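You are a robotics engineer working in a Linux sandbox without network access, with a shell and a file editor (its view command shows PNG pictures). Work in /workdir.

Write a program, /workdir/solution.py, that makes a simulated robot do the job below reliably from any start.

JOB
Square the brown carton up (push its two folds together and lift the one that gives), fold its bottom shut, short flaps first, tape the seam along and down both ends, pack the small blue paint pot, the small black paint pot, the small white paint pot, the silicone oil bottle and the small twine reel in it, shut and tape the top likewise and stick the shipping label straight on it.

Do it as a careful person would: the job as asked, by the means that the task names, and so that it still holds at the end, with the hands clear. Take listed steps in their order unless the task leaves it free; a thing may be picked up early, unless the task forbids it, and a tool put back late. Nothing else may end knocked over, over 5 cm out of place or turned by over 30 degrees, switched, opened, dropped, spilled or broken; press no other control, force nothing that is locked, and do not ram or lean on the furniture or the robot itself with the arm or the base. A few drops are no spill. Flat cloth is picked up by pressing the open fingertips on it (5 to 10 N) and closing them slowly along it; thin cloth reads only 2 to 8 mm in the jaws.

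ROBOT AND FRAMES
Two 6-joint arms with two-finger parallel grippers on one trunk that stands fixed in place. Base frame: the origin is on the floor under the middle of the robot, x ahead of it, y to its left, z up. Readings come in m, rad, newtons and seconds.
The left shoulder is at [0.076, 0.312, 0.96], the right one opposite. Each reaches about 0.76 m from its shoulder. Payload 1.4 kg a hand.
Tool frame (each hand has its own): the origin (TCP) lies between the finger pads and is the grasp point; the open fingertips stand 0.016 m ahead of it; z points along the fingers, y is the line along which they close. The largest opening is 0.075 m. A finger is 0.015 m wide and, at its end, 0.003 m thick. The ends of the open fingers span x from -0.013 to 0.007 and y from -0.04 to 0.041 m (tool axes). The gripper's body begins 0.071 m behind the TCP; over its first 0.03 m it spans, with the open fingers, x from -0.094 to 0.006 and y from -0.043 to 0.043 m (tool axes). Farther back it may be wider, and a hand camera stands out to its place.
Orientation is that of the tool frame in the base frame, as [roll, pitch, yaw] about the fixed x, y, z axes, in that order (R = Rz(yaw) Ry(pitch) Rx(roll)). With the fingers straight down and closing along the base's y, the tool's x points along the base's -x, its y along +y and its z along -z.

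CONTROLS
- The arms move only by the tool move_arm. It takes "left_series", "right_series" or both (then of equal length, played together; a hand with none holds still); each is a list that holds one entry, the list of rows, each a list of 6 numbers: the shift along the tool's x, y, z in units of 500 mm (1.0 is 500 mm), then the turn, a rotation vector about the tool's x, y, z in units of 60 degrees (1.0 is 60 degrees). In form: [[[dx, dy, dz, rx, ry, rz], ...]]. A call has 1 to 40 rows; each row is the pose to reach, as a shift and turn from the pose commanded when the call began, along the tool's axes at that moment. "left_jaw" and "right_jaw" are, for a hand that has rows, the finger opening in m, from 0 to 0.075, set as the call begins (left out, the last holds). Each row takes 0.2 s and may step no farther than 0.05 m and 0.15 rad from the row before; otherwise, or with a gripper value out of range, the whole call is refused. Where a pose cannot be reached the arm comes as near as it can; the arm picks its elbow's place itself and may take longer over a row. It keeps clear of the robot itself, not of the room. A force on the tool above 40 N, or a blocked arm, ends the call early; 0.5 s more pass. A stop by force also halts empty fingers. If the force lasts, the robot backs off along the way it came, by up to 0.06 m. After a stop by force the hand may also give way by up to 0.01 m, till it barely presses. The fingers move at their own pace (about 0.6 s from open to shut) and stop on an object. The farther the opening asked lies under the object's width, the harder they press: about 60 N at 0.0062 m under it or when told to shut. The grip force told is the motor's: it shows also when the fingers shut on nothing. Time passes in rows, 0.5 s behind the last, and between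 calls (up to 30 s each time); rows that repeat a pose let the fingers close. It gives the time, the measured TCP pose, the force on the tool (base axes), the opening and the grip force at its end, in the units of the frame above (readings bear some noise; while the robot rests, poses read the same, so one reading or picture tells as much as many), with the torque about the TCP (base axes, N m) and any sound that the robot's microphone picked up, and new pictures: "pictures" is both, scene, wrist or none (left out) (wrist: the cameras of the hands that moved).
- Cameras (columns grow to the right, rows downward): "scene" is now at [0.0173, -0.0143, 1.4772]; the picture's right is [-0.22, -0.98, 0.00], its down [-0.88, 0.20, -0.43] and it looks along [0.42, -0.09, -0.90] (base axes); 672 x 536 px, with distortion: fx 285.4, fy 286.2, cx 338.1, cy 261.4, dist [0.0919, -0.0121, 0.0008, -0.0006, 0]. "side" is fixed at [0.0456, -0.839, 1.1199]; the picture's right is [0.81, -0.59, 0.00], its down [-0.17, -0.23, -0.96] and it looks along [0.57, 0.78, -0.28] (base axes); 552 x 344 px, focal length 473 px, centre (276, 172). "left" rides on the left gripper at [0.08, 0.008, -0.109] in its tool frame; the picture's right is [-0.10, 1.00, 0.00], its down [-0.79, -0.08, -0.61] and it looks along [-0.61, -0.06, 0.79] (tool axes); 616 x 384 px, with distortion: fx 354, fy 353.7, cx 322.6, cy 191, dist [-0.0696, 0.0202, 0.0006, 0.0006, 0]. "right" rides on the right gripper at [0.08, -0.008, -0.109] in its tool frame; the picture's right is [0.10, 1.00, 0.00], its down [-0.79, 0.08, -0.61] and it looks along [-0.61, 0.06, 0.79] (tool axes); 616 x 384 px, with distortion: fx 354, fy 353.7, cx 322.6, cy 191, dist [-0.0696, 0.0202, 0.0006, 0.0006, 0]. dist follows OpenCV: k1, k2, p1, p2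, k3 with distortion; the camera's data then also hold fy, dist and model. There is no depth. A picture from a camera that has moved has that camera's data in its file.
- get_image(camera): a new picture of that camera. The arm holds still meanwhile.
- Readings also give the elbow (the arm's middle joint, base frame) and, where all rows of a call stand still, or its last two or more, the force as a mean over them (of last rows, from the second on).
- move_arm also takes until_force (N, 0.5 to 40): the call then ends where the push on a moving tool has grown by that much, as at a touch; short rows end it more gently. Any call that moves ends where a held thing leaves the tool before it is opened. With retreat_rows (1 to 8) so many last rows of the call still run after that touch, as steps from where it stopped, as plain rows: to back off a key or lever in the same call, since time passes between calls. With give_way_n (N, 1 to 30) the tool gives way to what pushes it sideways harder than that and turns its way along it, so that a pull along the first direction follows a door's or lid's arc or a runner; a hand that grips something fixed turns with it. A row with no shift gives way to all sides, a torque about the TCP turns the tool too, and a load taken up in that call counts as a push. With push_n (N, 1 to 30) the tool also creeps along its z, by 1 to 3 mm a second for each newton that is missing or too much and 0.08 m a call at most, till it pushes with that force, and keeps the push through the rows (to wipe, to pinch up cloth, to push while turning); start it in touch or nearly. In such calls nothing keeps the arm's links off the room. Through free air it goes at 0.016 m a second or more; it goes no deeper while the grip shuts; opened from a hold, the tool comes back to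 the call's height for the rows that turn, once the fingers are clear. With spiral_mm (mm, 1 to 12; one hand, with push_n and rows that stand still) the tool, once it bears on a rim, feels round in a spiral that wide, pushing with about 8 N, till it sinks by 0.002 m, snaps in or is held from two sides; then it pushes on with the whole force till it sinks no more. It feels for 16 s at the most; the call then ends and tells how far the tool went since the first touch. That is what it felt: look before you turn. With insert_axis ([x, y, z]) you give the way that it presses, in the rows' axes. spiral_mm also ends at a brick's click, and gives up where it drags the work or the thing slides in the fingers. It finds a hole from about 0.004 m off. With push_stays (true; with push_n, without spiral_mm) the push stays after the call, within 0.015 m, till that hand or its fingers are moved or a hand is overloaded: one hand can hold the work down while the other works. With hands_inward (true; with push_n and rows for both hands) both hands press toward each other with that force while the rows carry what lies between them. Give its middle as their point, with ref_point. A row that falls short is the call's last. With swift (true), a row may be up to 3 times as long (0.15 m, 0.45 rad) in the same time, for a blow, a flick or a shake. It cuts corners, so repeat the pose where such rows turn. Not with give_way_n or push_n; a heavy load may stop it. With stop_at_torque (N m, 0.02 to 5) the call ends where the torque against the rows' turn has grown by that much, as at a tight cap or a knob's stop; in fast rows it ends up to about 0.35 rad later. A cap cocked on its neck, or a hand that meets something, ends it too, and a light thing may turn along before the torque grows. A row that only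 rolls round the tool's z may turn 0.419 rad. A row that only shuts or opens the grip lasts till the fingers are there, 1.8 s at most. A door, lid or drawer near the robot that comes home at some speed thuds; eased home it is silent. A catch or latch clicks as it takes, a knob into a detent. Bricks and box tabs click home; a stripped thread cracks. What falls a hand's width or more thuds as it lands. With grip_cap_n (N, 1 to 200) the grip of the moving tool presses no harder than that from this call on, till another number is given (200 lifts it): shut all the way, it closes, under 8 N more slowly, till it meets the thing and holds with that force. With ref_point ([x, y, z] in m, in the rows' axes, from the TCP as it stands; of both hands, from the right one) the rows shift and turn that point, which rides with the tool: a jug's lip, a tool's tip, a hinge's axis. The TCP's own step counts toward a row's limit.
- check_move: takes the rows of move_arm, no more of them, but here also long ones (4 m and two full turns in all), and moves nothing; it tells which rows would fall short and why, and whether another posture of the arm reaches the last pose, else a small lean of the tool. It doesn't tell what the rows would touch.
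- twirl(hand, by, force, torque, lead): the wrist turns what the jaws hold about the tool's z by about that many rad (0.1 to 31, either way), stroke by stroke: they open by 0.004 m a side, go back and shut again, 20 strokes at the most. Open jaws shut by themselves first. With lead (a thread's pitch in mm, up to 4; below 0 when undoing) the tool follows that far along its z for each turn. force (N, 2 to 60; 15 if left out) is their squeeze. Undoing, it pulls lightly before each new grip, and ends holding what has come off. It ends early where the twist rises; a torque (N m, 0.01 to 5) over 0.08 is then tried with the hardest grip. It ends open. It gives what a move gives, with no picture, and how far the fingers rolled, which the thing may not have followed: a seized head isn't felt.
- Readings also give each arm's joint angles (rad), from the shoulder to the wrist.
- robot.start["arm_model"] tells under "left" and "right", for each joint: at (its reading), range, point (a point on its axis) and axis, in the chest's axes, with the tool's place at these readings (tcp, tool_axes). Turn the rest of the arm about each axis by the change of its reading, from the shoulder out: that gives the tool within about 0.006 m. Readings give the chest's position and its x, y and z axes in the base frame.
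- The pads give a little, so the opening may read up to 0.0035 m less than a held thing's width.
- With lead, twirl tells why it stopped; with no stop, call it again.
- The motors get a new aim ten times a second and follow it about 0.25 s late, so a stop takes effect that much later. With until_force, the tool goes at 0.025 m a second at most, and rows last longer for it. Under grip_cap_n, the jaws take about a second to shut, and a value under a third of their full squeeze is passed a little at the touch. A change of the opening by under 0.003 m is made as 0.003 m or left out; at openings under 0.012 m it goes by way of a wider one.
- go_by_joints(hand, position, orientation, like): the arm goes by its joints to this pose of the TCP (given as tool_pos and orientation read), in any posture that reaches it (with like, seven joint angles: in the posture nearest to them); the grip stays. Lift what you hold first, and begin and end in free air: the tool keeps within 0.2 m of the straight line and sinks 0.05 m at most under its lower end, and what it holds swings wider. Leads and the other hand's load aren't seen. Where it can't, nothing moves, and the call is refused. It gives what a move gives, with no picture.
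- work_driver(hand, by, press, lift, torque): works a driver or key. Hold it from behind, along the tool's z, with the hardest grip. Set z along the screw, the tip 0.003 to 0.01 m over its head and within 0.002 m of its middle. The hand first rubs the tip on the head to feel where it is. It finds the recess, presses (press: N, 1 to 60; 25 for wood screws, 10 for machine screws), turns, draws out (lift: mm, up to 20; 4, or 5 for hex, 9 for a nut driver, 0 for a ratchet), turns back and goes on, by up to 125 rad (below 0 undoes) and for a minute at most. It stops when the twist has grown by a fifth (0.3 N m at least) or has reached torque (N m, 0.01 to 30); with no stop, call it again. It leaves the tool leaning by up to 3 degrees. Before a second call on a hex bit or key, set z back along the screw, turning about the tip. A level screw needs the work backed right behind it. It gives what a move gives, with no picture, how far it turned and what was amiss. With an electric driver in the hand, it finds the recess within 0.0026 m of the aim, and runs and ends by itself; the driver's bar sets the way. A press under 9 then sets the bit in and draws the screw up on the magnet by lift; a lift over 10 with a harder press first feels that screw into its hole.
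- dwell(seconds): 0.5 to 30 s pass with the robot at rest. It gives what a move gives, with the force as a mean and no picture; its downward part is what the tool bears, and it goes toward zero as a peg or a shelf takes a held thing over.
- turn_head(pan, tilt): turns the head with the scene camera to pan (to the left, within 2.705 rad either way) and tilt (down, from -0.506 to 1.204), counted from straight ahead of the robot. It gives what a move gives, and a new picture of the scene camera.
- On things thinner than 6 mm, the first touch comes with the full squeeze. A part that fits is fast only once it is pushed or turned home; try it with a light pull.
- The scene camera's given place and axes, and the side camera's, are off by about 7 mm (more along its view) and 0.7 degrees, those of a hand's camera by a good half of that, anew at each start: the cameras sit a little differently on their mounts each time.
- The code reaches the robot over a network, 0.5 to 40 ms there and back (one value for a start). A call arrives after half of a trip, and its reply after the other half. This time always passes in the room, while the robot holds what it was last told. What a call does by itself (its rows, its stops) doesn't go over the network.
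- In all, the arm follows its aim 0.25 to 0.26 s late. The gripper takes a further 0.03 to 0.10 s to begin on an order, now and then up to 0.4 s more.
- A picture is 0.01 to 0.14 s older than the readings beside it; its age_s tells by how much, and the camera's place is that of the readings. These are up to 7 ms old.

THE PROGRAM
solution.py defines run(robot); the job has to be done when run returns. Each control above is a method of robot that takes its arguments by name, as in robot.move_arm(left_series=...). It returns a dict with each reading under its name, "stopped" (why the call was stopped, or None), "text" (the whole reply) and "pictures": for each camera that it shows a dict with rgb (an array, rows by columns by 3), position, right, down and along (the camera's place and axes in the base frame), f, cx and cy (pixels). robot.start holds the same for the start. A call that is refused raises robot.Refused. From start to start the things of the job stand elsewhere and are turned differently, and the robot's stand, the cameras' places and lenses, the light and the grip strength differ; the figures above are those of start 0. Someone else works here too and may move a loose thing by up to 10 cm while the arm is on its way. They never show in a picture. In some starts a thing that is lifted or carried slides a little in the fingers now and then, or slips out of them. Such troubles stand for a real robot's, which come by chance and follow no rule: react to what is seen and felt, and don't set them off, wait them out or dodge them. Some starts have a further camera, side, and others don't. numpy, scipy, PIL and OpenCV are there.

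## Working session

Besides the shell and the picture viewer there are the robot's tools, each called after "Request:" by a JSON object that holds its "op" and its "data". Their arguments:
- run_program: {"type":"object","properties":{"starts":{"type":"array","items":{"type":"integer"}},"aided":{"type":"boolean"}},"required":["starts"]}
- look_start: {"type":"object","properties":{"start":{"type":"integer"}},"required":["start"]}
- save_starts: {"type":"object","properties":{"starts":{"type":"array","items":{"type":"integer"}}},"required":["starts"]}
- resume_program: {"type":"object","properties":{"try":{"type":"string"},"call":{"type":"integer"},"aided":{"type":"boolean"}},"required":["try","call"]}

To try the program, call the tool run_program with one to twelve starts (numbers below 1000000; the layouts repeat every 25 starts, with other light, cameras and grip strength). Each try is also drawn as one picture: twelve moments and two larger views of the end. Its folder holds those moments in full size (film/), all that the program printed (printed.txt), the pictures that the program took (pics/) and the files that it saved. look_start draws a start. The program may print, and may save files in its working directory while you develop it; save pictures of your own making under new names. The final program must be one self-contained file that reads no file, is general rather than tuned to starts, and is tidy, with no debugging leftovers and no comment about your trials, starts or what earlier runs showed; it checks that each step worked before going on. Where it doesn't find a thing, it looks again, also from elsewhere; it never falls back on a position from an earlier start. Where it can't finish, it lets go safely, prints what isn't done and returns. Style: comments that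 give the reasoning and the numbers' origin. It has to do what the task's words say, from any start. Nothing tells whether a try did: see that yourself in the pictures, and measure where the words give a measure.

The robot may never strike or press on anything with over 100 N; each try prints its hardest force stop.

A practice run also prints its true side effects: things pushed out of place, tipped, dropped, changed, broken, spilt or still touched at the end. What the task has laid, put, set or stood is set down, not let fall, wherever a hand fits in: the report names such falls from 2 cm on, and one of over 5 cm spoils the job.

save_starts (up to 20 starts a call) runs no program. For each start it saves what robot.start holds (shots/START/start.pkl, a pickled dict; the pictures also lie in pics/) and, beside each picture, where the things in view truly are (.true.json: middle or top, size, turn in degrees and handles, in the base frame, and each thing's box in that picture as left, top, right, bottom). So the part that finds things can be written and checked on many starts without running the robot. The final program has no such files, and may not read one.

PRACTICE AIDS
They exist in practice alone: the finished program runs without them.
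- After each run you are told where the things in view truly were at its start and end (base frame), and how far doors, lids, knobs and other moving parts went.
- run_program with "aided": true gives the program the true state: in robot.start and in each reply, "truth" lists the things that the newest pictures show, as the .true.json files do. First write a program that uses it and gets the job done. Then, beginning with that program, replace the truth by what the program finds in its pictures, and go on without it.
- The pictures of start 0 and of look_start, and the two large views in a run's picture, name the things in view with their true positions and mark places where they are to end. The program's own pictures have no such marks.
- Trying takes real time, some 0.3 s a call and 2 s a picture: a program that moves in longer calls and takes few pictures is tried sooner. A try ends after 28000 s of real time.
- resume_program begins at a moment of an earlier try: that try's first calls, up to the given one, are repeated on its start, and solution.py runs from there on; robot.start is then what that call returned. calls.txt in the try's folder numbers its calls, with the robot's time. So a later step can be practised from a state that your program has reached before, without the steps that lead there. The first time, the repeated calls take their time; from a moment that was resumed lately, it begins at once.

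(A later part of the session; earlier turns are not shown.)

```bash
cd /workdir; sed -n 451,920p src/p5_job.py
```

```text
                # Till a short flap braces it, the carton shears when it is squeezed.
                self.place_carton(self.home, 0.035 if carton.rim == UPRIGHT or side != LEFT else 0.08)
                step()
                self.park()
                self.locate_carton()
                if carton.flaps[side] < 30:
                    raise Trouble('a flap still stands open')

    def hold_flaps(self):
        """Each left fingertip takes one long flap down, near the left end, and keeps 10 N on it."""
        arm, carton, reach = self.left, self.carton, 0.054

        def pressing(angle):
            return touching(carton.point(0, 0.075, 0.002 + reach * np.cos(np.radians(angle))), carton.aim(-68, 37), HEEL)

        def opening(angle):
            return min(0.075, 2 * (HALF_WIDTH - reach * np.sin(np.radians(angle))) - 0.003)

        angles = [angle for angle in (45, 55, 65, 75, 85, 91) if angle > carton.flaps[NEAR] - 10]
        self.hover_over(arm, lambda: pressing(angles[0]), opening(angles[0]))
        arm.lead([moved(pressing(angles[0]), UP * 0.015)], part=HEEL)
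        for angle in angles:
            arm.lead([pressing(angle)], 14, part=HEEL, jaw=opening(angle))
        # The push to the right stands against the roller's.
        arm.go(arm.pose, push=carton.pose[:3, :3] @ [0, -2.5, -10], part=HEEL, step=0.01)
        trace('held', carton.pose)  #dev
        # The short flaps under them may keep them 10 degrees up, till the roller comes.
        if app(arm.pose, HEEL)[2] > carton.point(0, 0, 0.027)[2]:
            raise Trouble('the long flaps do not go down')
        carton.flaps = SHUT.copy()
        self.locate_carton(True, free=[self.right])
        if carton.flaps.min() < 70:
            raise Trouble('a flap still stands open')

    # ----- Taping -----

    def tape_half(self):
        """Lay a strip from 56 mm down the right wall, over the edge, to 40 mm past the middle.

        The gun cannot be brought down the left wall, so the carton is turned round for the other half.
        """
        left, right, carton = self.left, self.right, self.carton
        self.fold_flaps()
        self.place_carton(self.home, 0.025)
        self.hold_flaps()
        self.take_gun(WORKING_GRIP, free=[right])
        right.travel(Roller.pose(carton, -0.16, 0.01) @ self.grip, self.clutter())
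        trace_gun('there')  #dev
        right.lead([Roller.pose(carton, -0.16, 0.01) @ self.grip] * 2, 12)
        self.see_gun_in_hand()
        right.lead([Roller.pose(carton, -0.135, z) @ self.grip for z in (-0.025, -0.056, -0.056)], 12)
        self.rig.heard, roller = '', Roller(right, carton, self.grip)
        wall = roller.climb(-0.056)
        trace('corner', carton.pose)  #dev
        roller.run(wall + 0.06)
        # By now the tape holds the flaps, and the gun needs the left hand's place.
        left.go(left.pose, moved(left.pose, carton.pose[:3, :3] @ [0, 0.07, 0.02]), step=0.02)
        self.park(left)
        roller.run(0.04)
        trace('laid', carton.pose)  #dev
        # Lifting the gun draws the tape across the blade.
        right.go(*[Roller.pose(carton, 0.04, z, 15) @ self.grip for z in (0.045, 0.14)], step=0.015)
        if VERBOSE: print('   heard', self.rig.heard.count('rip'), self.rig.heard.count('snap'))  #dev
        trace_gun('cut')  #dev
        self.put_gun(self.gun_rest)
        self.park()
        self.locate_carton()
        self.check_tape()

    def check_tape(self):
        carton, picture = self.carton, self.look_at_end()
        taped = self.tape_on_end(picture)
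        # The strip is 48 mm wide: 12 grid places, so 72 of them are 24 mm of its length.
        if (taped[:, 1] > carton.rim - 0.04).sum() < 72:
            raise Trouble('the tape does not run down the end')
        seam = app(carton.pose, cuboid((-0.006, 0.006), np.arange(-0.095, 0.01, 0.005), [carton.rim + CARD]))
        for each in (picture, self.eye.scene()):
            # Where the tape mirrors a lamp it shows neither its own colour nor the card's.
            covered = each.at(np.maximum(each.layer('tape'), 1 - each.layer('card')), each.project(seam)).mean()
            print('   covered', round(covered, 2))  #dev
            if covered > 0.75:
                return
        raise Trouble('the tape does not cover the seam')

    # ----- Packing -----

    def grasp(self, arm, item, foot, tilts=None):
        """The best tool pose on the top of an item that stands at foot, and its merit."""
        top = foot[:3, 3] + UP * item.grip
        if arm is self.right:
            # A lean across the fingers gains reach; as they shut, the item rocks into line with them.
            options = [(Rz(heading) @ Rx(lean) @ PACKING_AIM, lean / 150)
                       for heading in range(-120, -14, 15) for lean in (0, 5, 10, 15)]
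        else:
            options = [(aim(arm.heading(top) + aside, tilt), abs(aside) / 1000 + tilt / 1000)
                       for aside in range(-45, 46, 15) for tilt in tilts or (15, 25, 35)]
        (R, _), merit = arm.choose(options, lambda option: [frame(top + UP * z, option[0]) for z in (0, 0.05)],
                                   self.clutter(item), ITEM_JAW, cost=lambda option: option[1])
        return frame(top, R), merit

    def take_item(self, arm, item, tilts=None):
        def pose():
            return self.grasp(arm, item, self.items[item], tilts)[0]

        def hover():
            # 20 mm toward the camera's side, so that it sees the whole item.
            arm.travel(moved(pose() @ frame([0.02, 0, 0]), UP * 0.05), self.clutter(), ITEM_JAW, 0.015)

        self.approach(lambda near: self.locate_item(item, near and arm), hover)
        grasp = pose()
        if VERBOSE: print('   grasp', arm.name, np.round(arm.chosen, 3))  #dev
        arm.lead([moved(grasp, UP * z) for z in (0.04, 0.025, 0.01, 0, 0)], 6)
        if arm.grip(0, ITEM_GRIP) > item.held + 0.004:
            # Too deep: the fingertips are on its shoulder.
            arm.grip(0.06)
            arm.lead([moved(grasp, UP * 0.006)] * 2, 6)
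            arm.grip(0)
        if abs(arm.opening - item.held) > 0.005:
            raise Trouble(f'the fingers missed the {item.name}')
        trace('grip', self.items[item])  #dev
        # One ball holds all of it that hangs below the fingers; each weighs under 1 N.
        arm.load = Load([*grasp[2, :3] * (0.02 - item.grip), 0.032], 0.6)
        self.in_hand, self.taken_at = item, grasp
        arm.go(moved(grasp, UP * 0.05), step=0.015)
        self.feel_item(arm)

    def feel_item(self, arm):
        if arm.opening < self.in_hand.held / 2:
            raise Trouble(f'the {self.in_hand.name} has slipped out of the fingers')

    def let_go_item(self, arm, jaw):
        self.feel_item(arm)
        self.in_hand, arm.load = None, Load()
        arm.grip(jaw)

    def set_down(self, arm, pose):
        """Stand the held item on the bench, with the tool at this pose."""
        arm.travel(moved(pose, UP * 0.04), self.clutter(self.in_hand), margin=0.012)
        arm.lead([moved(pose, UP * z) for z in (0.02, 0.006, -0.002)], 5, step=0.012)
        self.let_go_item(arm, ITEM_JAW)
        arm.go(moved(pose, UP * 0.06), step=0.02)

    def relay(self, item):
        """The left hand brings an item to the free place at which the right one takes it best."""
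        arm, picture, start = self.left, self.eye.scene(), self.items[item]
        places = [ground(picture, x, y) for x in np.arange(self.edge + 0.04, 0.55, 0.015)
                  for y in np.arange(-0.15, 0.2, 0.015) if np.hypot(x - SHOULDER[0], y + SHOULDER[1]) < 0.56]
        places = [foot for foot, even in places if even > 0.8]
        if not places:
            raise Trouble('there is no free place between the hands')
        goal = max(places, key=lambda foot: sum(self.grasp(hand, item, foot)[1] for hand in self.rig.arms)
                   - 0.2 * apart(foot, start))
        tilts = max(([15], [25], [35]), key=lambda tilts: sum(self.grasp(arm, item, foot, tilts)[1]
                                                              for foot in (start, goal)))
        if VERBOSE: print('   relay', goal[:3, 3], len(places), tilts, [round(self.grasp(hand, item, goal)[1], 2) for hand in self.rig.arms])  #dev
        self.take_item(arm, item, tilts)
        self.set_down(arm, self.grasp(arm, item, goal, tilts)[0])
        self.items[item] = goal
        self.park(arm)

    def pack(self, item):
        arm, carton = self.right, self.carton
        if item not in self.items:
            return
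        self.place_carton(self.home, 0.035)
        picture = self.eye.scene()
        for each in self.items:
            self.locate_item(each, picture=picture)
        if self.grasp(arm, item, self.items[item])[1] < -0.2:
            self.relay(item)
        self.take_item(arm, item)
        x, y, lean = SLOTS[ITEMS.index(item)]

        def holding(share, z, pitch=0.0):
            """The tool pose with the item's lowest edge z above the floor, that far toward its place."""
            foot = [share * x, np.interp(share, [0, 0.7], [-0.045, y]),
                    2 * CARD + z + item.width / 2 * abs(np.sin(np.radians(share * lean)))]
            return carton.pose @ frame(foot, Rx(pitch) @ Ry(-share * lean) @ Rz(-90)) @ frame(UP * item.grip, PACKING_AIM)

        def way_in():
            # In between the flaps, then aside while still above what is packed. There the hand
            # stands upright for a while, so that the fingers' backs pass the left flap's edge.
            return [holding(0, 0.195), holding(0, 0.14), holding(0.4, 0.1, 9), holding(0.7, 0.075, 9),
                    holding(0.9, 0.04), holding(1, 0.008), holding(1, -0.001)]

        self.approach(lambda near: self.locate_carton(near, [self.left]) if near else carton.pose,
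                      lambda: arm.travel(way_in()[0], self.clutter(item), margin=0.015))
        self.feel_item(arm)
        arm.lead(way_in(), 5)
        trace('in', carton.pose)  #dev
        self.feel_item(arm)
        if arm.pose[2, 3] > way_in()[-1][2, 3] + 0.018:
            raise Trouble(f"the {item.name} does not come down on the carton's floor")
        self.let_go_item(arm, item.held + 0.014)
        del self.items[item]
        arm.go(*way_in()[-3::-1], step=0.02)
        self.park()

    # ----- The label -----

    def take_label(self):
        """Pinch the end that stands out from the feeder, and peel the label off upward."""
        arm = self.left

        def locate(near):
            self.feeder = self.track('label', feeder, self.feeder, range(-30, 31, 15)).pose
            return self.feeder

        def pinch(x, z=0.0):
            # The free end curls up by about 15 mm.
            return self.feeder @ frame([x, 0, 0.015 + z], aim(0, 78, 90))

        self.approach(locate, lambda: arm.travel(pinch(-0.12, 0.01), self.clutter(), 0.03, 0.015))
        arm.lead([pinch(x) for x in (-0.1, -0.1, -0.075, -0.065, -0.065)])
        trace('at', self.feeder)  #dev
        arm.grip(0, FULL_GRIP)
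        arm.go(pinch(-0.07, 0.015), pinch(-0.09, 0.04), pinch(-0.15, 0.08), step=0.01)
        trace('peeled', self.feeder)  #dev
        picture = self.eye.scene()
        far_end = app(self.feeder, cuboid(np.arange(0.03, 0.055, 0.005), np.arange(-0.03, 0.031, 0.005), [0]))
        print('   on feeder', picture.at(picture.layer('white'), picture.project(far_end)).mean().round(2))  #dev
        if picture.at(picture.layer('white'), picture.project(far_end)).mean() > 0.4:
            raise Trouble('the label is still on its feeder')
        arm.load = Load([0, 0, 0.07, 0.05], 0.01)

    def stick_label(self):
        """The left hand lays it along the seam; the right fingertips hold it, then dab it down."""
        left, right, carton = self.left, self.right, self.carton

        def laying(y, z):
            return touching(carton.point(LABEL_ASIDE, y, CARD + z), carton.aim(-90, 70, 90))

        def dabbing(y, z):
            return touching(carton.point(LABEL_ASIDE, y, CARD + z), carton.aim(90, 15))

        def dab(y):
            right.lead([dabbing(y, 0.018)])
            right.go(dabbing(y, 0), push=-7 * UP, step=0.01)

        if not left.load.weight:
            self.place_carton(self.home)
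            self.take_label()
        self.approach(lambda near: self.locate_carton(near, [right]),
                      lambda: left.travel(laying(0.04, 0.11), self.clutter()))
        # Its free end hangs down, touches first and sticks; the hand gives way as the rest comes down.
        left.lead([laying(y, z) for y, z in ((0.03, 0.08), (0.03, 0.06), (0.036, 0.04), (0.04, 0.025), (0.04, 0.015))], 5)
        trace('laid', carton.pose)  #dev
        right.travel(dabbing(-0.035, 0.04), self.clutter(), 0.035, 0.015)
        dab(-0.035)
        trace('held', carton.pose)  #dev
        left.load = Load()
        left.grip(0.006)
        left.go(*[laying(0.04 + out, 0.015 + out / 5) for out in (0.015, 0.03, 0.06)], step=0.005)
        left.go(laying(0.14, 0.08))
        self.park(left)
        for y in (-0.035, -0.012, 0.012, 0.035):
            if y > -0.03:
                dab(y)
            right.go(dabbing(y, 0.025))
        self.park()
        trace('end', carton.pose)  #dev

    def check_label(self):
        top = self.locate_carton() @ frame([LABEL_ASIDE, 0, UPRIGHT + CARD], Rz(90))
        off = inv(top) @ self.find('label', label, top, (0.06, 0.06), (-20, 0, 20)).pose
        print('   label', (off[:2, 3] * 1000).round(), round(yaw_of(off), 1))  #dev
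        if abs(yaw_of(off)) > 8 or abs(off[0, 3]) > HALF_LENGTH - 0.057 or abs(off[1, 3]) > 0.02:
            raise Trouble('the label does not lie straight on the top')

    # ----- Turning the shut carton -----

    def wring(self, goal, by):
        """Squeeze two facing walls, bring the carton to the goal's place and turn it clockwise.

        The squeeze runs from the left hand to the right one. They reach from where it points ahead
        to where it points to the right, so one stroke turns the carton by about a quarter.
        """
        left, right, carton = self.left, self.right, self.carton

        def hands(place, heading, out=0.0, up=0.0):
            half = (HALF_WIDTH, HALF_LENGTH)[quarters % 2]
            M = frame(place + UP * (carton.rim - 0.03 + up), Rz(heading))
            # The fingertips stand 8 mm to either side, so that the squeeze helps the turn.
            aside = 0.008 * np.clip(by / 30, -1, 1)
            near, far = app(M, [[-half - 0.004 - out, 0.015 + aside, 0], [half + 0.006 + out, 0.015 - aside, 0.01]])
            # Upright, the right hand can follow a quarter turn; leaning, both stay clear of open flaps.
            if by > 45:
                return (touching(near, aim(np.interp(heading, [-100, 30], [-68, -50]), 52, 90)),
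                        touching(far, aim(heading, 0), HEEL))
            return touching(near, aim(-68, 48, -90)), touching(far, aim(50, 45, 90))

        def start():
            return carton.pose[:3, 3], yaw_of(carton.pose @ frame(R=Rz(-90 * quarters)))

        def hover():
            right.travel(hands(*start(), 0.028, 0.05)[1], self.clutter(), 0, 0.015)
            left.travel(hands(*start(), 0.035)[0], self.clutter(), 0, 0.015)

        quarters = round((yaw_of(carton.pose) - by / 2 + (45 if by > 45 else 80)) / 90)
        self.approach(self.locate_carton, hover)
        (place, heading), end = start(), goal[:3, 3]
        self.rig.lead([hands(place, heading, out) for out in (0.028, 0.015)])
        # First along the squeeze, which cannot slip; the carton turns a tenth less than the hands.
        line = Rz(heading)[:, 0]
        halfway = place + line * (line @ (end - place))
        way = [(place, heading)] + [(halfway + (end - halfway) * share, heading - 1.1 * by * share)
                                    for share in np.linspace(0, 1, 2 + int(abs(by) / 10))]
        targets = {left: [], right: []}
        for place, heading in way:
            for arm, pose, part in zip(self.rig.arms, hands(place, heading), (TIP, HEEL)):
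                targets[arm].append(arm.target(pose, -5 * arm.side * Rz(heading)[:, 0], part))
        self.rig.play(targets, 0.013)
        trace('wrung', goal)  #dev
        carton.pose = frame(end, Rz(-by) @ carton.pose[:3, :3])
        away = [hands(end, heading, out, up) for out, up in ((0, 0), (0.025, 0), (0.03, 0.06))]
        self.rig.play({arm: [arm.target(pair[k]) for pair in away] for k, arm in enumerate(self.rig.arms)}, 0.02)

    def place_carton(self, goal, near_enough=0.022):
        for strokes in itertools.count():
            self.locate_carton()
            by = (yaw_of(self.carton.pose) - yaw_of(goal) + 45) % 360 - 45
            # The same tolerance holds for the middle and for what the turn does 0.15 m from it.
            if max(apart(self.carton.pose, goal), 0.15 * np.radians(abs(by))) < near_enough:
                return
            if strokes == 5:
                raise Trouble('the carton does not get to its place')
            # Across the robot's view the carton is longer, and the left hand needs room before it.
            self.wring(moved(goal, [0.015 * (by > 110), 0, 0]), by if by < 110 else 93)
            self.park()

    def turn_round(self):
        self.place_carton(self.home @ frame(R=Rz(180)))
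        self.carton.pose = self.carton.pose @ frame(R=Rz(180))

    def lay_down(self):
        """Lift the carton between the fingertips, before its middle, so that it swings on to its side."""
        carton = self.carton
        self.place_carton(self.home)
        # x and z of the fingertips, and the hands' own turn. They begin just under its centre of
        # mass, 115 mm up, and rise no higher than its far edge needs to pass under them.
        way = (-0.02, 0.108, 0), (-0.015, 0.14, 12), (0, 0.162, 30), (0.01, 0.15, 42), (0.015, 0.105, 50)

        def poses(arm, lean, out=0.0):
            heading, pitch, roll = lean
            return [touching(app(carton.pose, [x, -arm.side * (HALF_LENGTH + 0.004 + out), z]),
                             carton.pose[:3, :3] @ Ry(pitch + by) @ aim(heading, 90, roll)) for x, z, by in way]

        def lean(arm):
            # The hand stays out of the carton's swing. The more squarely it faces it, the less it slips.
            swing = block(carton.pose, 0.34, 2 * HALF_LENGTH, 0.3)
            return arm.choose(itertools.product(arm.side * np.arange(40, 66, 5), (10, 20, 30), range(-90, 91, 30)),
                              lambda lean: poses(arm, lean) + poses(arm, lean, 0.035)[:1],
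                              [BENCH, swing, *self.clutter('carton')], behind=-0.025,
                              cost=lambda lean: (lean[1] - abs(lean[0])) / 400)[0]

        leans = {arm: lean(arm) for arm in self.rig.arms}
        print('   flip', *leans.values(), np.round(self.left.chosen, 3), np.round(self.right.chosen, 3))  #dev

        def hover():
            for arm in self.rig.arms:
                arm.travel(poses(arm, leans[arm], 0.035)[0], self.clutter(), 0)

        self.approach(self.locate_carton, hover)
        self.rig.lead([[poses(arm, leans[arm], out)[0] for arm in self.rig.arms] for out in (0.035, 0.015, 0.005)])
        # 7 N of squeeze hold the carton's 1.2 N and still let it turn.
        targets = {arm: [arm.target(pose, 7 * arm.side * carton.pose[:3, 1] + 0.6 * UP)
                         for pose in poses(arm, leans[arm])] for arm in self.rig.arms}
        self.rig.play({arm: way[:1] for arm, way in targets.items()}, 0.013)
        trace('flip 0', carton.pose)  #dev
        self.rig.play({arm: way[1:] for arm, way in targets.items()}, 0.013)
        trace('flip 1', carton.pose)  #dev
        self.rig.play({arm: [arm.target(moved(poses(arm, leans[arm], out)[-1], UP * up))
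                             for out, up in ((0, 0), (0.035, 0), (0.035, 0.03))] for arm in self.rig.arms}, 0.015)

    def turn_over(self):
        self.far_flaps, self.turning = SHUT, True
        if self.carton is not None and self.carton.rim == BOTTOM_UP:
            self.lay_down()
            self.see_which_way_up()
        if self.carton is None:
            self.stand_up()
            self.see_which_way_up()
        if self.carton is None or self.carton.rim != UPRIGHT:
            raise Trouble('the carton has not come upright')
        self.turning = False

    def steps(self):
        def shut(end):
            return [(f'fold the {end} flaps', self.fold_flaps),
                    (f'tape the first half of the {end} seam', self.tape_half),
                    (f'turn the carton round for the rest of the {end} seam', self.turn_round),
                    (f'tape the second half of the {end} seam', self.tape_half)]

        return [('find the things', self.survey), ('make room', self.make_room),
                ('square the carton up', self.square_up), ('stand it up', self.set_up),
                *shut('bottom'), ('turn the carton over', self.turn_over),
                *[(f'pack the {item.name}', lambda item=item: self.pack(item)) for item in ITEMS],
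                *shut('top'), ('stick the label on', self.stick_label),
                ('get the label straight', self.check_label), ('put the tape gun back', self.put_gun_back)]

    # ----- When a step does not come off -----

    def back_off(self, arm):
        """Take the strain off a hand, and draw it away from what it works on."""
        self.rig.play({arm: [arm.angles + arm.give(arm.angles)]})
        if arm.load.weight:
            arm.go(moved(arm.pose, UP * np.clip(TABLE + 0.25 - arm.pose[2, 3], 0.02, 0.2)), step=0.02)
        elif apart(arm.pose, PARKED[arm.name]) > 0.06:
            if arm.squeeze > 0.7 and arm.opening > 0.001:
                arm.grip(min(arm.opening + 0.025, 0.075))
            arm.go(moved(arm.pose @ frame([0, 0, -0.04]), UP * 0.02), step=0.015)

    def let_go(self):
        """Bring the hands clear, and set down the gun or an item that they still hold."""
        def put_away(arm):
            if arm is self.right and self.grip is not None:
                if arm.opening > HANDLE[0]:
                    self.put_gun(self.gun)
                arm.load, self.grip = Load(), None
            elif self.in_hand and arm.load.weight:
                if arm.opening > self.in_hand.held / 2:
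                    self.set_down(arm, self.taken_at)
                arm.load, self.in_hand = Load(), None

        for move, arm in itertools.product((self.back_off, put_away, self.park), (self.right, self.left)):
            try:
                move(arm)
            except Trouble as why:
                print(f'While letting go: {why}.')

    def take_stock(self):
        """After a mishap the carton may stand or lie in another way than is thought."""
        if self.edge is None:
            return
        self.park()
        if self.turning:
            self.see_which_way_up()
        elif self.carton is None:
            self.see_open_carton()
        if self.carton is not None:
            self.see_flaps()

    def attempt(self, name, step):
        """Each step begins by looking at how things are, so it can simply be done again."""
        for again in range(TRIES):
            try:
                if again:
                    self.take_stock()
                step()
                return True
            except Trouble as why:
                print(f'Could not {name}: {why}.')
                print('FAILED', D.n, [f'{f.name}:{f.lineno}' for f in traceback.extract_tb(why.__traceback__)][1:])  #dev
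                if not RETRY: return False  #dev
                self.let_go()
        return False


def run(robot):
    job = Job(robot)
    steps = job.steps()
    for done, (name, step) in enumerate(steps):
        if not job.attempt(name, step):
            left_over = steps[done:-1]
            if job.gun_rest is not None and not job.attempt(*steps[-1]):
                left_over.append(steps[-1])
            print('Not done: ' + '; '.join(name for name, _ in left_over) + '.')
            return
    print('The job is done.')
```

```bash
cd /workdir; cat src/p3_things.py; cat src/dev.py
```

```text
from p2_picture import *  #dev

# ---------------------------------------------------------------------------------------------
# The things of the job, by their measured sizes
# ---------------------------------------------------------------------------------------------

RING = np.c_[np.cos(np.arange(16) * np.pi / 8), np.sin(np.arange(16) * np.pi / 8), np.zeros(16)]


def drum(radius, low, high, middle=ZERO):
    return np.r_[RING * radius + UP * low, RING * radius + UP * high] + middle


def cuboid(xs, ys, zs):
    return np.array(list(itertools.product(xs, ys, zs)))


def rigid(parts):
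    """The model of a rigid thing: its parts at a given pose."""
    return lambda M: [(app(M, points), colour) for points, colour in parts]


# The carton, between the mid-planes of its walls. Its frame has y along the seam and z toward the
# end that is up; its sides are named as the robot sees them while it stands.
HALF_WIDTH, HALF_LENGTH, WALL, FLAP, CARD = 0.0775, 0.105, 0.101, 0.078, 0.0035
NEAR, LEFT, FAR, RIGHT = range(4)
OPEN, SHUT = np.zeros(4), np.full(4, 90.0)


def carton_wall(side, square):
    """A frame in the middle of a wall, x outward; square is the angle between the walls."""
    across = Rz(square - 90) @ [HALF_WIDTH, 0, 0]
    middle = (-across, [0, HALF_LENGTH, 0], across, [0, -HALF_LENGTH, 0])[side]
    return frame(middle, Rz(180 - 90 * side + side % 2 * (square - 90)))


def carton_plates(middle, square, upper=OPEN, lower=OPEN):
    """For each side its wall, its upper flap and its lower flap."""
    plates = []
    for side in range(4):
        wall, width = middle @ carton_wall(side, square), 2 * (HALF_LENGTH, HALF_WIDTH)[side % 2]
        plates.append(Box(wall, [CARD, width, WALL]))
        for end, angle in ((1, upper[side]), (-1, lower[side])):
            # The short flaps are hinged one card's thickness deeper, so that they lie underneath.
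            crease = frame(UP * end * (WALL / 2 - CARD * (side % 2)), Ry(-end * angle))
            plates.append(Box(wall @ crease @ frame(UP * end * FLAP / 2), [CARD, width - 0.005, FLAP]))
    return plates


def lying_plates(M, square, far_flaps=OPEN):
    """The carton on its long wall, whose middle is at M; y points along that wall to the left fold."""
    across = Rz(square - 90) @ [HALF_WIDTH, 0, 0]
    return carton_plates(M @ frame(UP * CARD / 2, Ry(-90)) @ frame(across), square, OPEN, far_flaps)


def card(plates):
    return [(plate.corners(), 'card') for plate in plates]


def flat_carton(M):
    return card(lying_plates(M, 2))


# The tape gun lies on its side. Its frame is in the middle of the handle, x toward the head.
GUN_HEIGHT, GUN_WEIGHT, GUN_MIDDLE = 0.029, 3.7, np.array([0.115, 0.012, 0])
ROLL, ROLLER, ROLLER_RADIUS = np.array([0.13, 0.027, 0]), np.array([0.234, -0.032, 0]), 0.012
GUN_BALLS = np.array([(-0.04, 0, 0, 0.025), (0, 0, 0, 0.025), (0.04, 0, 0, 0.025), (*ROLL, 0.058),
                      (0.17, 0, 0, 0.035), (0.225, -0.025, 0, 0.032)])
gun = rigid([(cuboid((-0.06, 0.07), (-0.011, 0.011), (-0.0135, 0.0135)), 'red'),
             (np.r_[drum(0.012, -0.026, 0.026, ROLLER), drum(0.012, -0.026, 0.026, [0.18, 0, 0])], None),
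             (drum(0.053, -0.0245, 0.0245, ROLL), 'tape'), (drum(0.0355, 0.023, 0.024, ROLL), 'red')])

# The label lies on its feeder. Their frame is in the label's middle, x away from its free end.
LABEL_HEIGHT, LABEL = 0.075, cuboid((-0.057, 0.057), (-0.038, 0.038), (0, 0.0001))
FEEDER = cuboid((-0.028, 0.084), (-0.06, 0.06), (-LABEL_HEIGHT, -0.001))
label = rigid([(LABEL, 'white')])
feeder = rigid([(FEEDER, 'black'), (LABEL, 'white')])


class Item:
    """A thing to be packed, with its frame under its foot.

    It is taken by its top, with the TCP at the height grip; held is its width there.
    """

    def __init__(self, name, height, width, grip, held, parts):
        self.name, self.height, self.width, self.model = name, height, width, rigid(parts)
        self.grip, self.held = grip, held


def paint_pot(colour):
    # The paper label on the lower half may face any way.
    return Item(f'{colour} paint pot', 0.06, 0.044, 0.06, 0.037, [
        (drum(0.022, 0, 0.032), None), (drum(0.0215, 0.032, 0.038), colour), (drum(0.0187, 0.047, 0.0595), colour)])


MAT = 0.006
ITEMS = [paint_pot('blue'), paint_pot('black'), paint_pot('white'),
         Item('oil bottle', 0.074, 0.032, 0.077, 0.018,
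              [(drum(0.016, 0, 0.04), None), (np.r_[drum(0.0155, 0.04, 0.05), drum(0.008, 0.05, 0.06)], 'yellow'),
               (drum(0.0092, 0.062, 0.074), 'white')]),
         Item('twine reel', 0.052, 0.044, 0.048, 0.043,
              [(drum(0.0195, 0.003, 0.05), 'red'), (drum(0.022, 0.05, 0.052), 'buff')])]


# ---------------------------------------------------------------------------------------------
# Looking
# ---------------------------------------------------------------------------------------------

class Sighting:
    """Where a thing was seen, its further measures, and how far to trust that."""

    def __init__(self, pictures, pose, shape, doubt, share, score):
        self.pictures, self.pose, self.shape = pictures, pose, shape
        self.doubt, self.share, self.score, self.merit = doubt, share, score, score + 0.5 * share

    @property
    def sure(self):
        """Most of the outline is there, the colours fill it, and its place is known to 4 mm."""
        return bool(self.share > 0.55 and self.score > 0.35 and self.doubt[:2].max() < 0.004)

    @property
    def clear(self):
        """No second look is needed. A model with free measures can be bent to fit a wrong place."""
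        return self.sure and (self.share > 0.75 or not len(self.shape))


def measure(pictures, model, guess, shape=(), slack=()):
    """Fits model(pose, *shape) near a guess: the pose shifts and turns on the bench."""
    def placed(x):
        return frame(guess[:3, 3] + [x[0], x[1], 0], Rz(x[2]) @ guess[:3, :3])

    def parts(x):
        return model(placed(x), *(shape + x[3:]))

    x, doubt, share = fit(pictures, parts, [0.01, 0.01, 8, *slack], (0.016, 0.01, 0.006, 0.004))
    score = max(picture.best_shift(parts(x), ZERO[None])[1] for picture in pictures)
    return Sighting(pictures, placed(x), shape + x[3:], doubt, share, score)


def search(picture, model, middle, reach, turns=(0,), shape=(), slack=()):
    """The best sighting within reach (along x, y) of a pose, at about one of these turns from it."""
    # A thing looks much the same within 8 cm, so one drawing serves a tile of twice that.
    tiles = [np.linspace(-r, r, 2 * int(np.ceil(r / 0.08)) + 1) for r in reach]
    shifts = np.array(list(itertools.product(*[np.arange(0, 2 * (t[1] - t[0]), 0.003) - (t[1] - t[0])
                                               for t in tiles], [0])))
    found = []
    for x, y, by in itertools.product(tiles[0][1::2], tiles[1][1::2], turns):
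        seed = frame(middle[:3, 3] + [x, y, 0], Rz(by) @ middle[:3, :3])
        shift, score = picture.best_shift(model(seed, *shape), shifts)
        found.append((score, moved(seed, shift)))
    found.sort(key=lambda pair: -pair[0])
    return max((measure([picture], model, pose, shape, slack) for _, pose in found[:3]), key=lambda seen: seen.merit)


def bench_edge(picture):
    """The x at which the bench begins; its edge runs along y."""
    xs, ys = np.arange(0.14, 0.5, 0.003), np.arange(-0.72, 0.3, 0.01)
    pixels = picture.project(cuboid(xs, ys, [TABLE]))
    seen = (picture.at(picture.hidden, pixels) == 0).reshape(len(xs), -1)
    wood = picture.at(picture.layer('bench'), pixels).reshape(len(xs), -1)
    rise = (wood[4:] - wood[:-4]) * seen[4:] * seen[:-4]
    return xs[2 + np.convolve(rise.sum(1), np.ones(3), 'same').argmax()]


def ground(picture, x, y):
    """A level frame on the mat or the bench at x, y, and the share of a disc there that shows it."""
    pixels = picture.project(np.r_[RING[::2] * 0.015, RING * 0.03] + [x, y, TABLE + MAT / 2])
    seen = picture.at(picture.hidden, pixels) == 0
    mat, bench = ((picture.at(picture.layer(colour), pixels) * seen).mean() for colour in ('mat', 'bench'))
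    return frame([x, y, TABLE + MAT * (mat > bench)]), max(mat, bench)


# Pan and tilt from which the head sees the whole bench, and two others to look again from.
HEAD, OTHER_HEADS = (-0.35, 1.0), ((0.15, 0.95), (-0.8, 1.0))
BALL = np.r_[RING, RING[:, [2, 0, 1]], RING[:, [1, 2, 0]]]


class Eye:
    """The cameras. Its pictures come with corrected poses and with the arms marked as hidden."""

    def __init__(self, rig):
        self.rig, self.head, self.bench = rig, None, {}
        self.errors = {name: np.zeros(6) for name in ('scene', 'left', 'right')}
        self.mounts = {arm.name: inv(arm.reading) @ Picture(rig.robot.start['pictures'][arm.name]).told
                       for arm in rig.arms}

    def hand_cameras(self, arm, angles):
        return arm.posture(angles).tools @ self.mounts[arm.name] @ twist(self.errors[arm.name])

    def take(self, camera):
        picture = Picture(self.rig.call('get_image', camera=camera)['pictures'][camera])
        picture.pose = picture.told @ twist(self.errors[camera])
        for arm in self.rig.arms:
            if arm.name == camera:
                picture.pose = self.hand_cameras(arm, arm.angles)[0]
                # The hand is dark, so the dark pixels near its drawing are taken for it too.
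                hand = [finger_points(arm.opening, 1), finger_points(arm.opening, -1),
                        HAND_BODY[HAND_BODY[:, 2] > -0.09]]
                drawn = picture.draw([app(arm.pose, part) for part in hand])
                dark = (cv2.dilate(drawn, np.ones((31, 31))) > 0) & (picture.tones[..., 2] < 4.45)
                picture.hidden |= cv2.dilate(drawn | dark, np.ones((7, 7))) > 0
        for arm in self.rig.arms:
            if arm.name != camera:
                balls = arm.balls(loaded=False)
                balls = balls[app(inv(picture.pose), balls[:, :3])[:, 2] > balls[:, 3] + 0.02]
                picture.hide([ball[:3] + (ball[3] + 0.005) * BALL for ball in balls])
        picture.bench = self.bench[camera] if camera in self.bench else bench_tones([picture])
        return picture

    def scene(self, head=HEAD):
        if head != self.head:
            self.rig.call('turn_head', pan=head[0], tilt=head[1])
            self.head = head
        return self.take('scene')

    def viewpoints(self, arm, points, boxes, count=7):
        """Postures, as unlike as can be, from which the hand's camera sees most of the points."""
        # The ranges keep the hand over the bench and the joints off their stops.
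        Q = np.random.default_rng(0).uniform([-1.3, -0.4, 0.6, -1.4, 0.3, -1.9],
                                             [1.5, 1.2, 2.6, 1.4, 2.8, 1.9], (200000, 6))
        cameras = self.hand_cameras(arm, Q)
        seen = (points - cameras[:, None, :3, 3]) @ cameras[:, :3, :3]
        u, v = np.moveaxis(seen[..., :2] / seen[..., 2:].clip(0.01), 2, 0)
        # The shut fingers fill a wedge at the bottom of the picture.
        share = ((abs(u) < 0.8) & (v > -0.48) & (v < np.minimum(0.35, abs(u) - 0.1))).mean(1)
        # From 33 degrees up, the camera looks over the things that stand beside the points.
        away = np.linalg.norm(seen.mean(1), axis=1)
        good = (share > 0.8) & (away < 0.58) & (cameras[:, 2, 3] - TABLE > 0.55 * away)
        Q = Q[good][arm.room(Q[good], boxes) > 0.04]
        self.candidates = len(Q)  #dev
        if len(Q) < count:
            raise Trouble(f'the {arm.name} camera cannot be brought over the carton')
        chosen = [Q[np.linalg.norm(Q - Q.mean(0), axis=1).argmax()]]
        while len(chosen) < count:
            chosen.append(Q[cdist(Q, chosen).min(1).argmax()])
        return sorted(chosen, key=lambda q: q[0])

    def calibrate(self, flat, scenes, views):
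        """Finds the joints' and cameras' errors from pictures of the flat carton, whose size is known.

        views holds (arm, angles, picture). Returns where the carton lies.
        """
        names = list(self.errors)
        for name in names:
            own = scenes if name == 'scene' else [picture for arm, _, picture in views if arm.name == name]
            self.bench[name] = bench_tones(own, app(flat, np.r_[RING * 0.03, RING * 0.06] + [0, -HALF_WIDTH, 0]))
            for picture in own:
                picture.bench, picture.layers = self.bench[name], {}

        def cameras(x):
            self.errors = dict(zip(names, x[3:21].reshape(3, 6)))
            self.rig.left.zero, self.rig.right.zero = x[21:].reshape(2, 6)
            return ([picture.told @ twist(self.errors['scene']) for picture in scenes]
                    + [self.hand_cameras(arm, angles)[0] for arm, angles, _ in views])

        def placed(x):
            return flat @ frame([x[0], x[1], 0], Rz(x[2]))

        # The cameras' errors are as the robot's description gives them; its 2 to 6 degrees at the
        # hand are shared among the joints, most at the wrist.
        spread = np.r_[0.02, 0.02, 2, 0.007, 0.007, 0.012, [0.012] * 3, 2 * ([0.003] * 3 + [0.006] * 3),
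                       2 * [0.02, 0.02, 0.02, 0.035, 0.045, 0.05]]
        x, _, share = fit(scenes + [picture for _, _, picture in views], lambda x: flat_carton(placed(x)),
                          spread, (0.06, 0.04, 0.025, 0.015, 0.008, 0.004), cameras)
        print('  calibration', round(share, 2), (x[3:6] * 1000).round(), np.degrees(x[21:]).round(1))  #dev
        if share < 0.6:
            self.bench = {}
            cameras(0 * x)
            raise Trouble('the pictures of the flat carton do not agree')
        return placed(x)
import sys,os,glob,pickle,traceback,time as _time
np.set_printoptions(precision=3,suppress=True,linewidth=220)
class D: n=0; truth={}; new={}; job=None; t=0; k=0; reply={}; pic=0
_call=Rig.call
def call(self,control,**a):
    D.n+=1; r=_call(self,control,**a); D.t=r.get('time',D.t); D.reply=r
    if control in('get_image','turn_head'): D.new={t['name']:t for t in r.get('truth') or []}; D.truth.update(D.new)
    for k in r:
        if k.startswith(('left hand','right hand')): print('    SHORT',D.n,k,str(r[k])[:200])
    if r.get('heard') and not set(str(r['heard']).replace(',',' ').split())<= {'rip'} and VERBOSE: print('    heard',D.n,r['heard'])
    return r
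Rig.call=call
def overlay(p,parts,out=200,zoom=1.5):
    uv=p.project(np.concatenate([a for a,_ in parts])).clip(-200,900); u,v=(uv.min(0)+uv.max(0))/2; k=out/max(np.ptp(uv,axis=0).max()*zoom,50)
    A=np.array([[k,0,out/2-k*u],[0,k,out/2-k*v]]); rgb=p.rgb[:,:,::-1].copy(); rgb[p.hidden]=rgb[p.hidden]//2+np.uint8([60,0,0]); im=cv2.warpAffine(rgb,A,(out,out),flags=cv2.INTER_CUBIC)
    for P,c in parts: cv2.polylines(im,[cv2.convexHull(((p.project(P)*k+A[:,2]).clip(-4000,4000)*16).astype(np.int32))],1,(0,255,0) if c else (255,0,255),1,16,4)
    return im
def keep(p,parts,tag):
    D.k+=1; im=overlay(p,parts,260); cv2.putText(im,f'{D.n} {tag}',(2,12),0,0.4,(0,255,255)); cv2.imwrite(f'o{D.n:04d}_{D.k:03d}.jpg',im)
def flaps():
    return ' '.join(f"{n.split()[2][0]}{n.split()[3][0]}={v['now']:.0f}" for n,v in sorted(D.new.items(),key=lambda x:x[0].split()[::-1]) if 'now' in v and abs(v['now'])>1 and n.split()[2:]not in(['back','wall'],['right','wall']))
def check(what,seen,p,model):
    M=seen.pose; e=''; t=D.new
    try:
        if 'carton' in what:
            c=D.job.carton
            if c is None: v=t['brown carton']; e=((M[:2,3]-v['centre'][:2])*1000).round(),round(wrapped(yaw_of(M)-v['yaw']-90,180))
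            else:
                P={n.split()[2]:np.array(v['pivot']) for n,v in t.items() if n.endswith('flap')}; a,b=('left','right') if 'left' in P and 'right' in P else ('front','back'); e=((M[:3,3]-(P[a]+P[b])/2)[:2]*1000).round()
        elif 'gun' in what: v=t['red tape gun']; e=((M[:3,3]-v['handles'][0])*1000).round(),round(wrapped(yaw_of(M)-v['yaw'],180))
        elif 'label' in what: v=t['shipping label']; e=((M[:3,3]-v['centre'])*1000).round(),round(wrapped(yaw_of(M)-v['yaw']-90,180))
        else: v=[x for n,x in t.items() if what in n][0]; e=((M[:2,3]-v['centre'][:2])*1000).round(),v['tilt']
    except (KeyError,IndexError): pass
    print(f'   {D.n} {"see" if seen.clear else "SURE" if seen.sure else "UNSURE"} {what}',M[:2,3],round(yaw_of(M)),*([seen.shape.round()] if len(seen.shape) else []),f'{seen.share:.2f} {seen.score:.2f} {seen.doubt[:2].max()*1000:.1f}','e',*(e if isinstance(e,tuple) else [e]),flaps() if 'carton' in what else '')
    keep(p,model(M,*seen.shape),what)
    if not seen.clear or KEEP: p.layers={}; pickle.dump((p.__dict__,what,M,seen.shape,t),open(f'see{D.n:04d}_{D.k:03d}.pkl','wb'))
def check_held(x,share,pics,G,G0):
    v=D.truth.get('red tape gun'); print(f'   {D.n} held',(x[:3]*1000).round(),np.degrees(x[3:]).round(1),round(share,2),'roller moved',((app(G,ROLLER)-app(G0,ROLLER))*1000).round(),v and ('e',((G[:3,3]-v['handles'][0])*1000).round(),((app(G,[0.093,0.019,0])-v['centre'])*1000).round()))
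    for p in pics: keep(p,gun(G),'held')
def trace(tag,C,look=True):
    if not VERBOSE: return
    j=D.job; s=''
    for a in j.rig.arms:
        if apart(a.pose,PARKED[a.name])>0.1: s+=f' {a.name[0]} {(app(inv(C)@a.pose,TIP)*1000).round()} o{a.opening*1000:.0f} F{np.round(D.reply.get(a.name+"_ft_force",ZERO))}'
    if look and VERBOSE>1:
        try: j.rig.call('get_image',camera='side')
        except Trouble: j.rig.call('get_image',camera='scene')
        s+=' '+flaps(); v=D.new.get('brown carton')
        if v and not('pack' in D.name or 'label' in D.name): s+=f" c{np.round(v['centre'],3)} t{v.get('tilt')}" 
    for n,v in D.new.items():
        if VERBOSE>1 and look and ('label' in n and 'label' in D.name or D.name[9:] in n and 'pack' in D.name): s+=f" {n[-3:]} {(app(inv(C),v['centre'])*1000).round()} t{v.get('tilt')} y{round(wrapped(v.get('yaw',0)-yaw_of(C),180))}"
    print(f'    {D.n} {tag}{s}')
def pack_(o):
    if isinstance(o,Item): return ('Item',ITEMS.index(o))
    if isinstance(o,(Rig,Eye,Arm)): return ('skip',)
    if isinstance(o,dict): return ('dict',[(pack_(k),pack_(v)) for k,v in o.items()])
    if isinstance(o,list): return ('list',[pack_(v) for v in o])
    if type(o).__name__ in('Standing','Load'): return ('obj',type(o).__name__,pack_(o.__dict__))
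    return ('v',o)
def unpack_(o):
    if o[0]=='Item': return ITEMS[o[1]]
    if o[0]=='dict': return {unpack_(k):unpack_(v) for k,v in o[1] if v[0]!='skip'}
    if o[0]=='list': return [unpack_(v) for v in o[1]]
    if o[0]=='obj': x=object.__new__(globals()[o[1]]); x.__dict__.update(unpack_(o[2])); return x
    return o[1]
def parts_(j): return [j,j.left,j.right,j.eye]
def save_ck(j):
    pickle.dump(dict(t=D.t,n=D.n,i=D.i,name=D.name,tool=list(j.right.reading[:3,3])+list(j.left.reading[:3,3]),state=[pack_(o.__dict__) for o in parts_(j)]),open(f'ck{D.n:04d}.pkl','wb'))
_place=Job.place_carton
def place_carton(self,*a):
    if getattr(D,'name',0): save_ck(self); print('   ck',D.n)
    return _place(self,*a)
Job.place_carton=place_carton
def run(robot):
    sys.stdout=open('out.txt','w',buffering=1); t=robot.start['time']; first=0; t0=_time.time()
    if t>0:
        for f in sorted(glob.glob('/workdir/runs/*/ck*.pkl'))[::-1]:
            c=pickle.load(open(f,'rb'))
            if abs(c['t']-t)<0.3 and np.allclose(c['tool'],robot.start['right_tool_pos']+robot.start['left_tool_pos'],atol=0.0005): break
        else: print('NO CHECKPOINT'); return
        robot.start=dict(robot.start,pictures=pickle.load(open('/workdir/shots/0/start.pkl','rb'))['pictures'])
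    j=D.job=Job(robot)
    if t>0:
        for o,s in zip(parts_(j),c['state']): o.__dict__.update(unpack_(s))
        names=[n for n,_ in j.steps()]; first=names.index(c['name']) if c['name'] in names else c['i']; D.n=c['n']; D.t=t; print('resumed',f)
    for i,(name,step) in enumerate(j.steps()):
        if i<first: continue
        print(f'== {D.n} t{D.t:.0f} ({_time.time()-t0:.0f}s) {name}')
        D.i,D.name=i,name
        if i: save_ck(j)
        if name==STOP: break
        try:
            if not j.attempt(name,step): print('GAVE UP'); break
        except Exception: print(traceback.format_exc()); break
    else: print(f'== {D.n} t{D.t:.0f} ({_time.time()-t0:.0f}s) DONE')
_send=Rig.send
def send(self,rows,jaw,options):
    r=_send(self,rows,jaw,options)
    for a,Q in rows.items():
        T=Posture(a.side,Q[-1]).tools[0]; d=apart(T,a.reading); e=Q[-1]-angles_for(a.side,a.reading)[0]
        if d>0.1 or r and 'blocked' in r: print(f'    DEV {D.n} {a.name} {d*1000:.0f}mm {np.degrees(np.linalg.norm(turn_between(T,a.reading))):.0f}deg',e.round(2),len(Q),'STOP' if r else '')
    return r
Rig.send=send
def trace_gun(tag):
    if VERBOSE<2: return
    j=D.job; j.rig.call('get_image',camera='scene'); v=D.new.get('red tape gun')
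    if not v: j.rig.call('get_image',camera='right'); v=D.new.get('red tape gun')
    if v:
        G=inv(j.right.pose@inv(j.grip)); a,b=app(G,v['handles'][0]),app(G,v['centre']); print('   gun',D.n,tag,(a*1000).round(),(b*1000).round(),'droop',round(np.degrees(np.arctan2(a[2]-b[2],0.093)),1),'o',round(j.right.opening*1000,1),'N',j.right.squeeze,'t',round(D.t))
```

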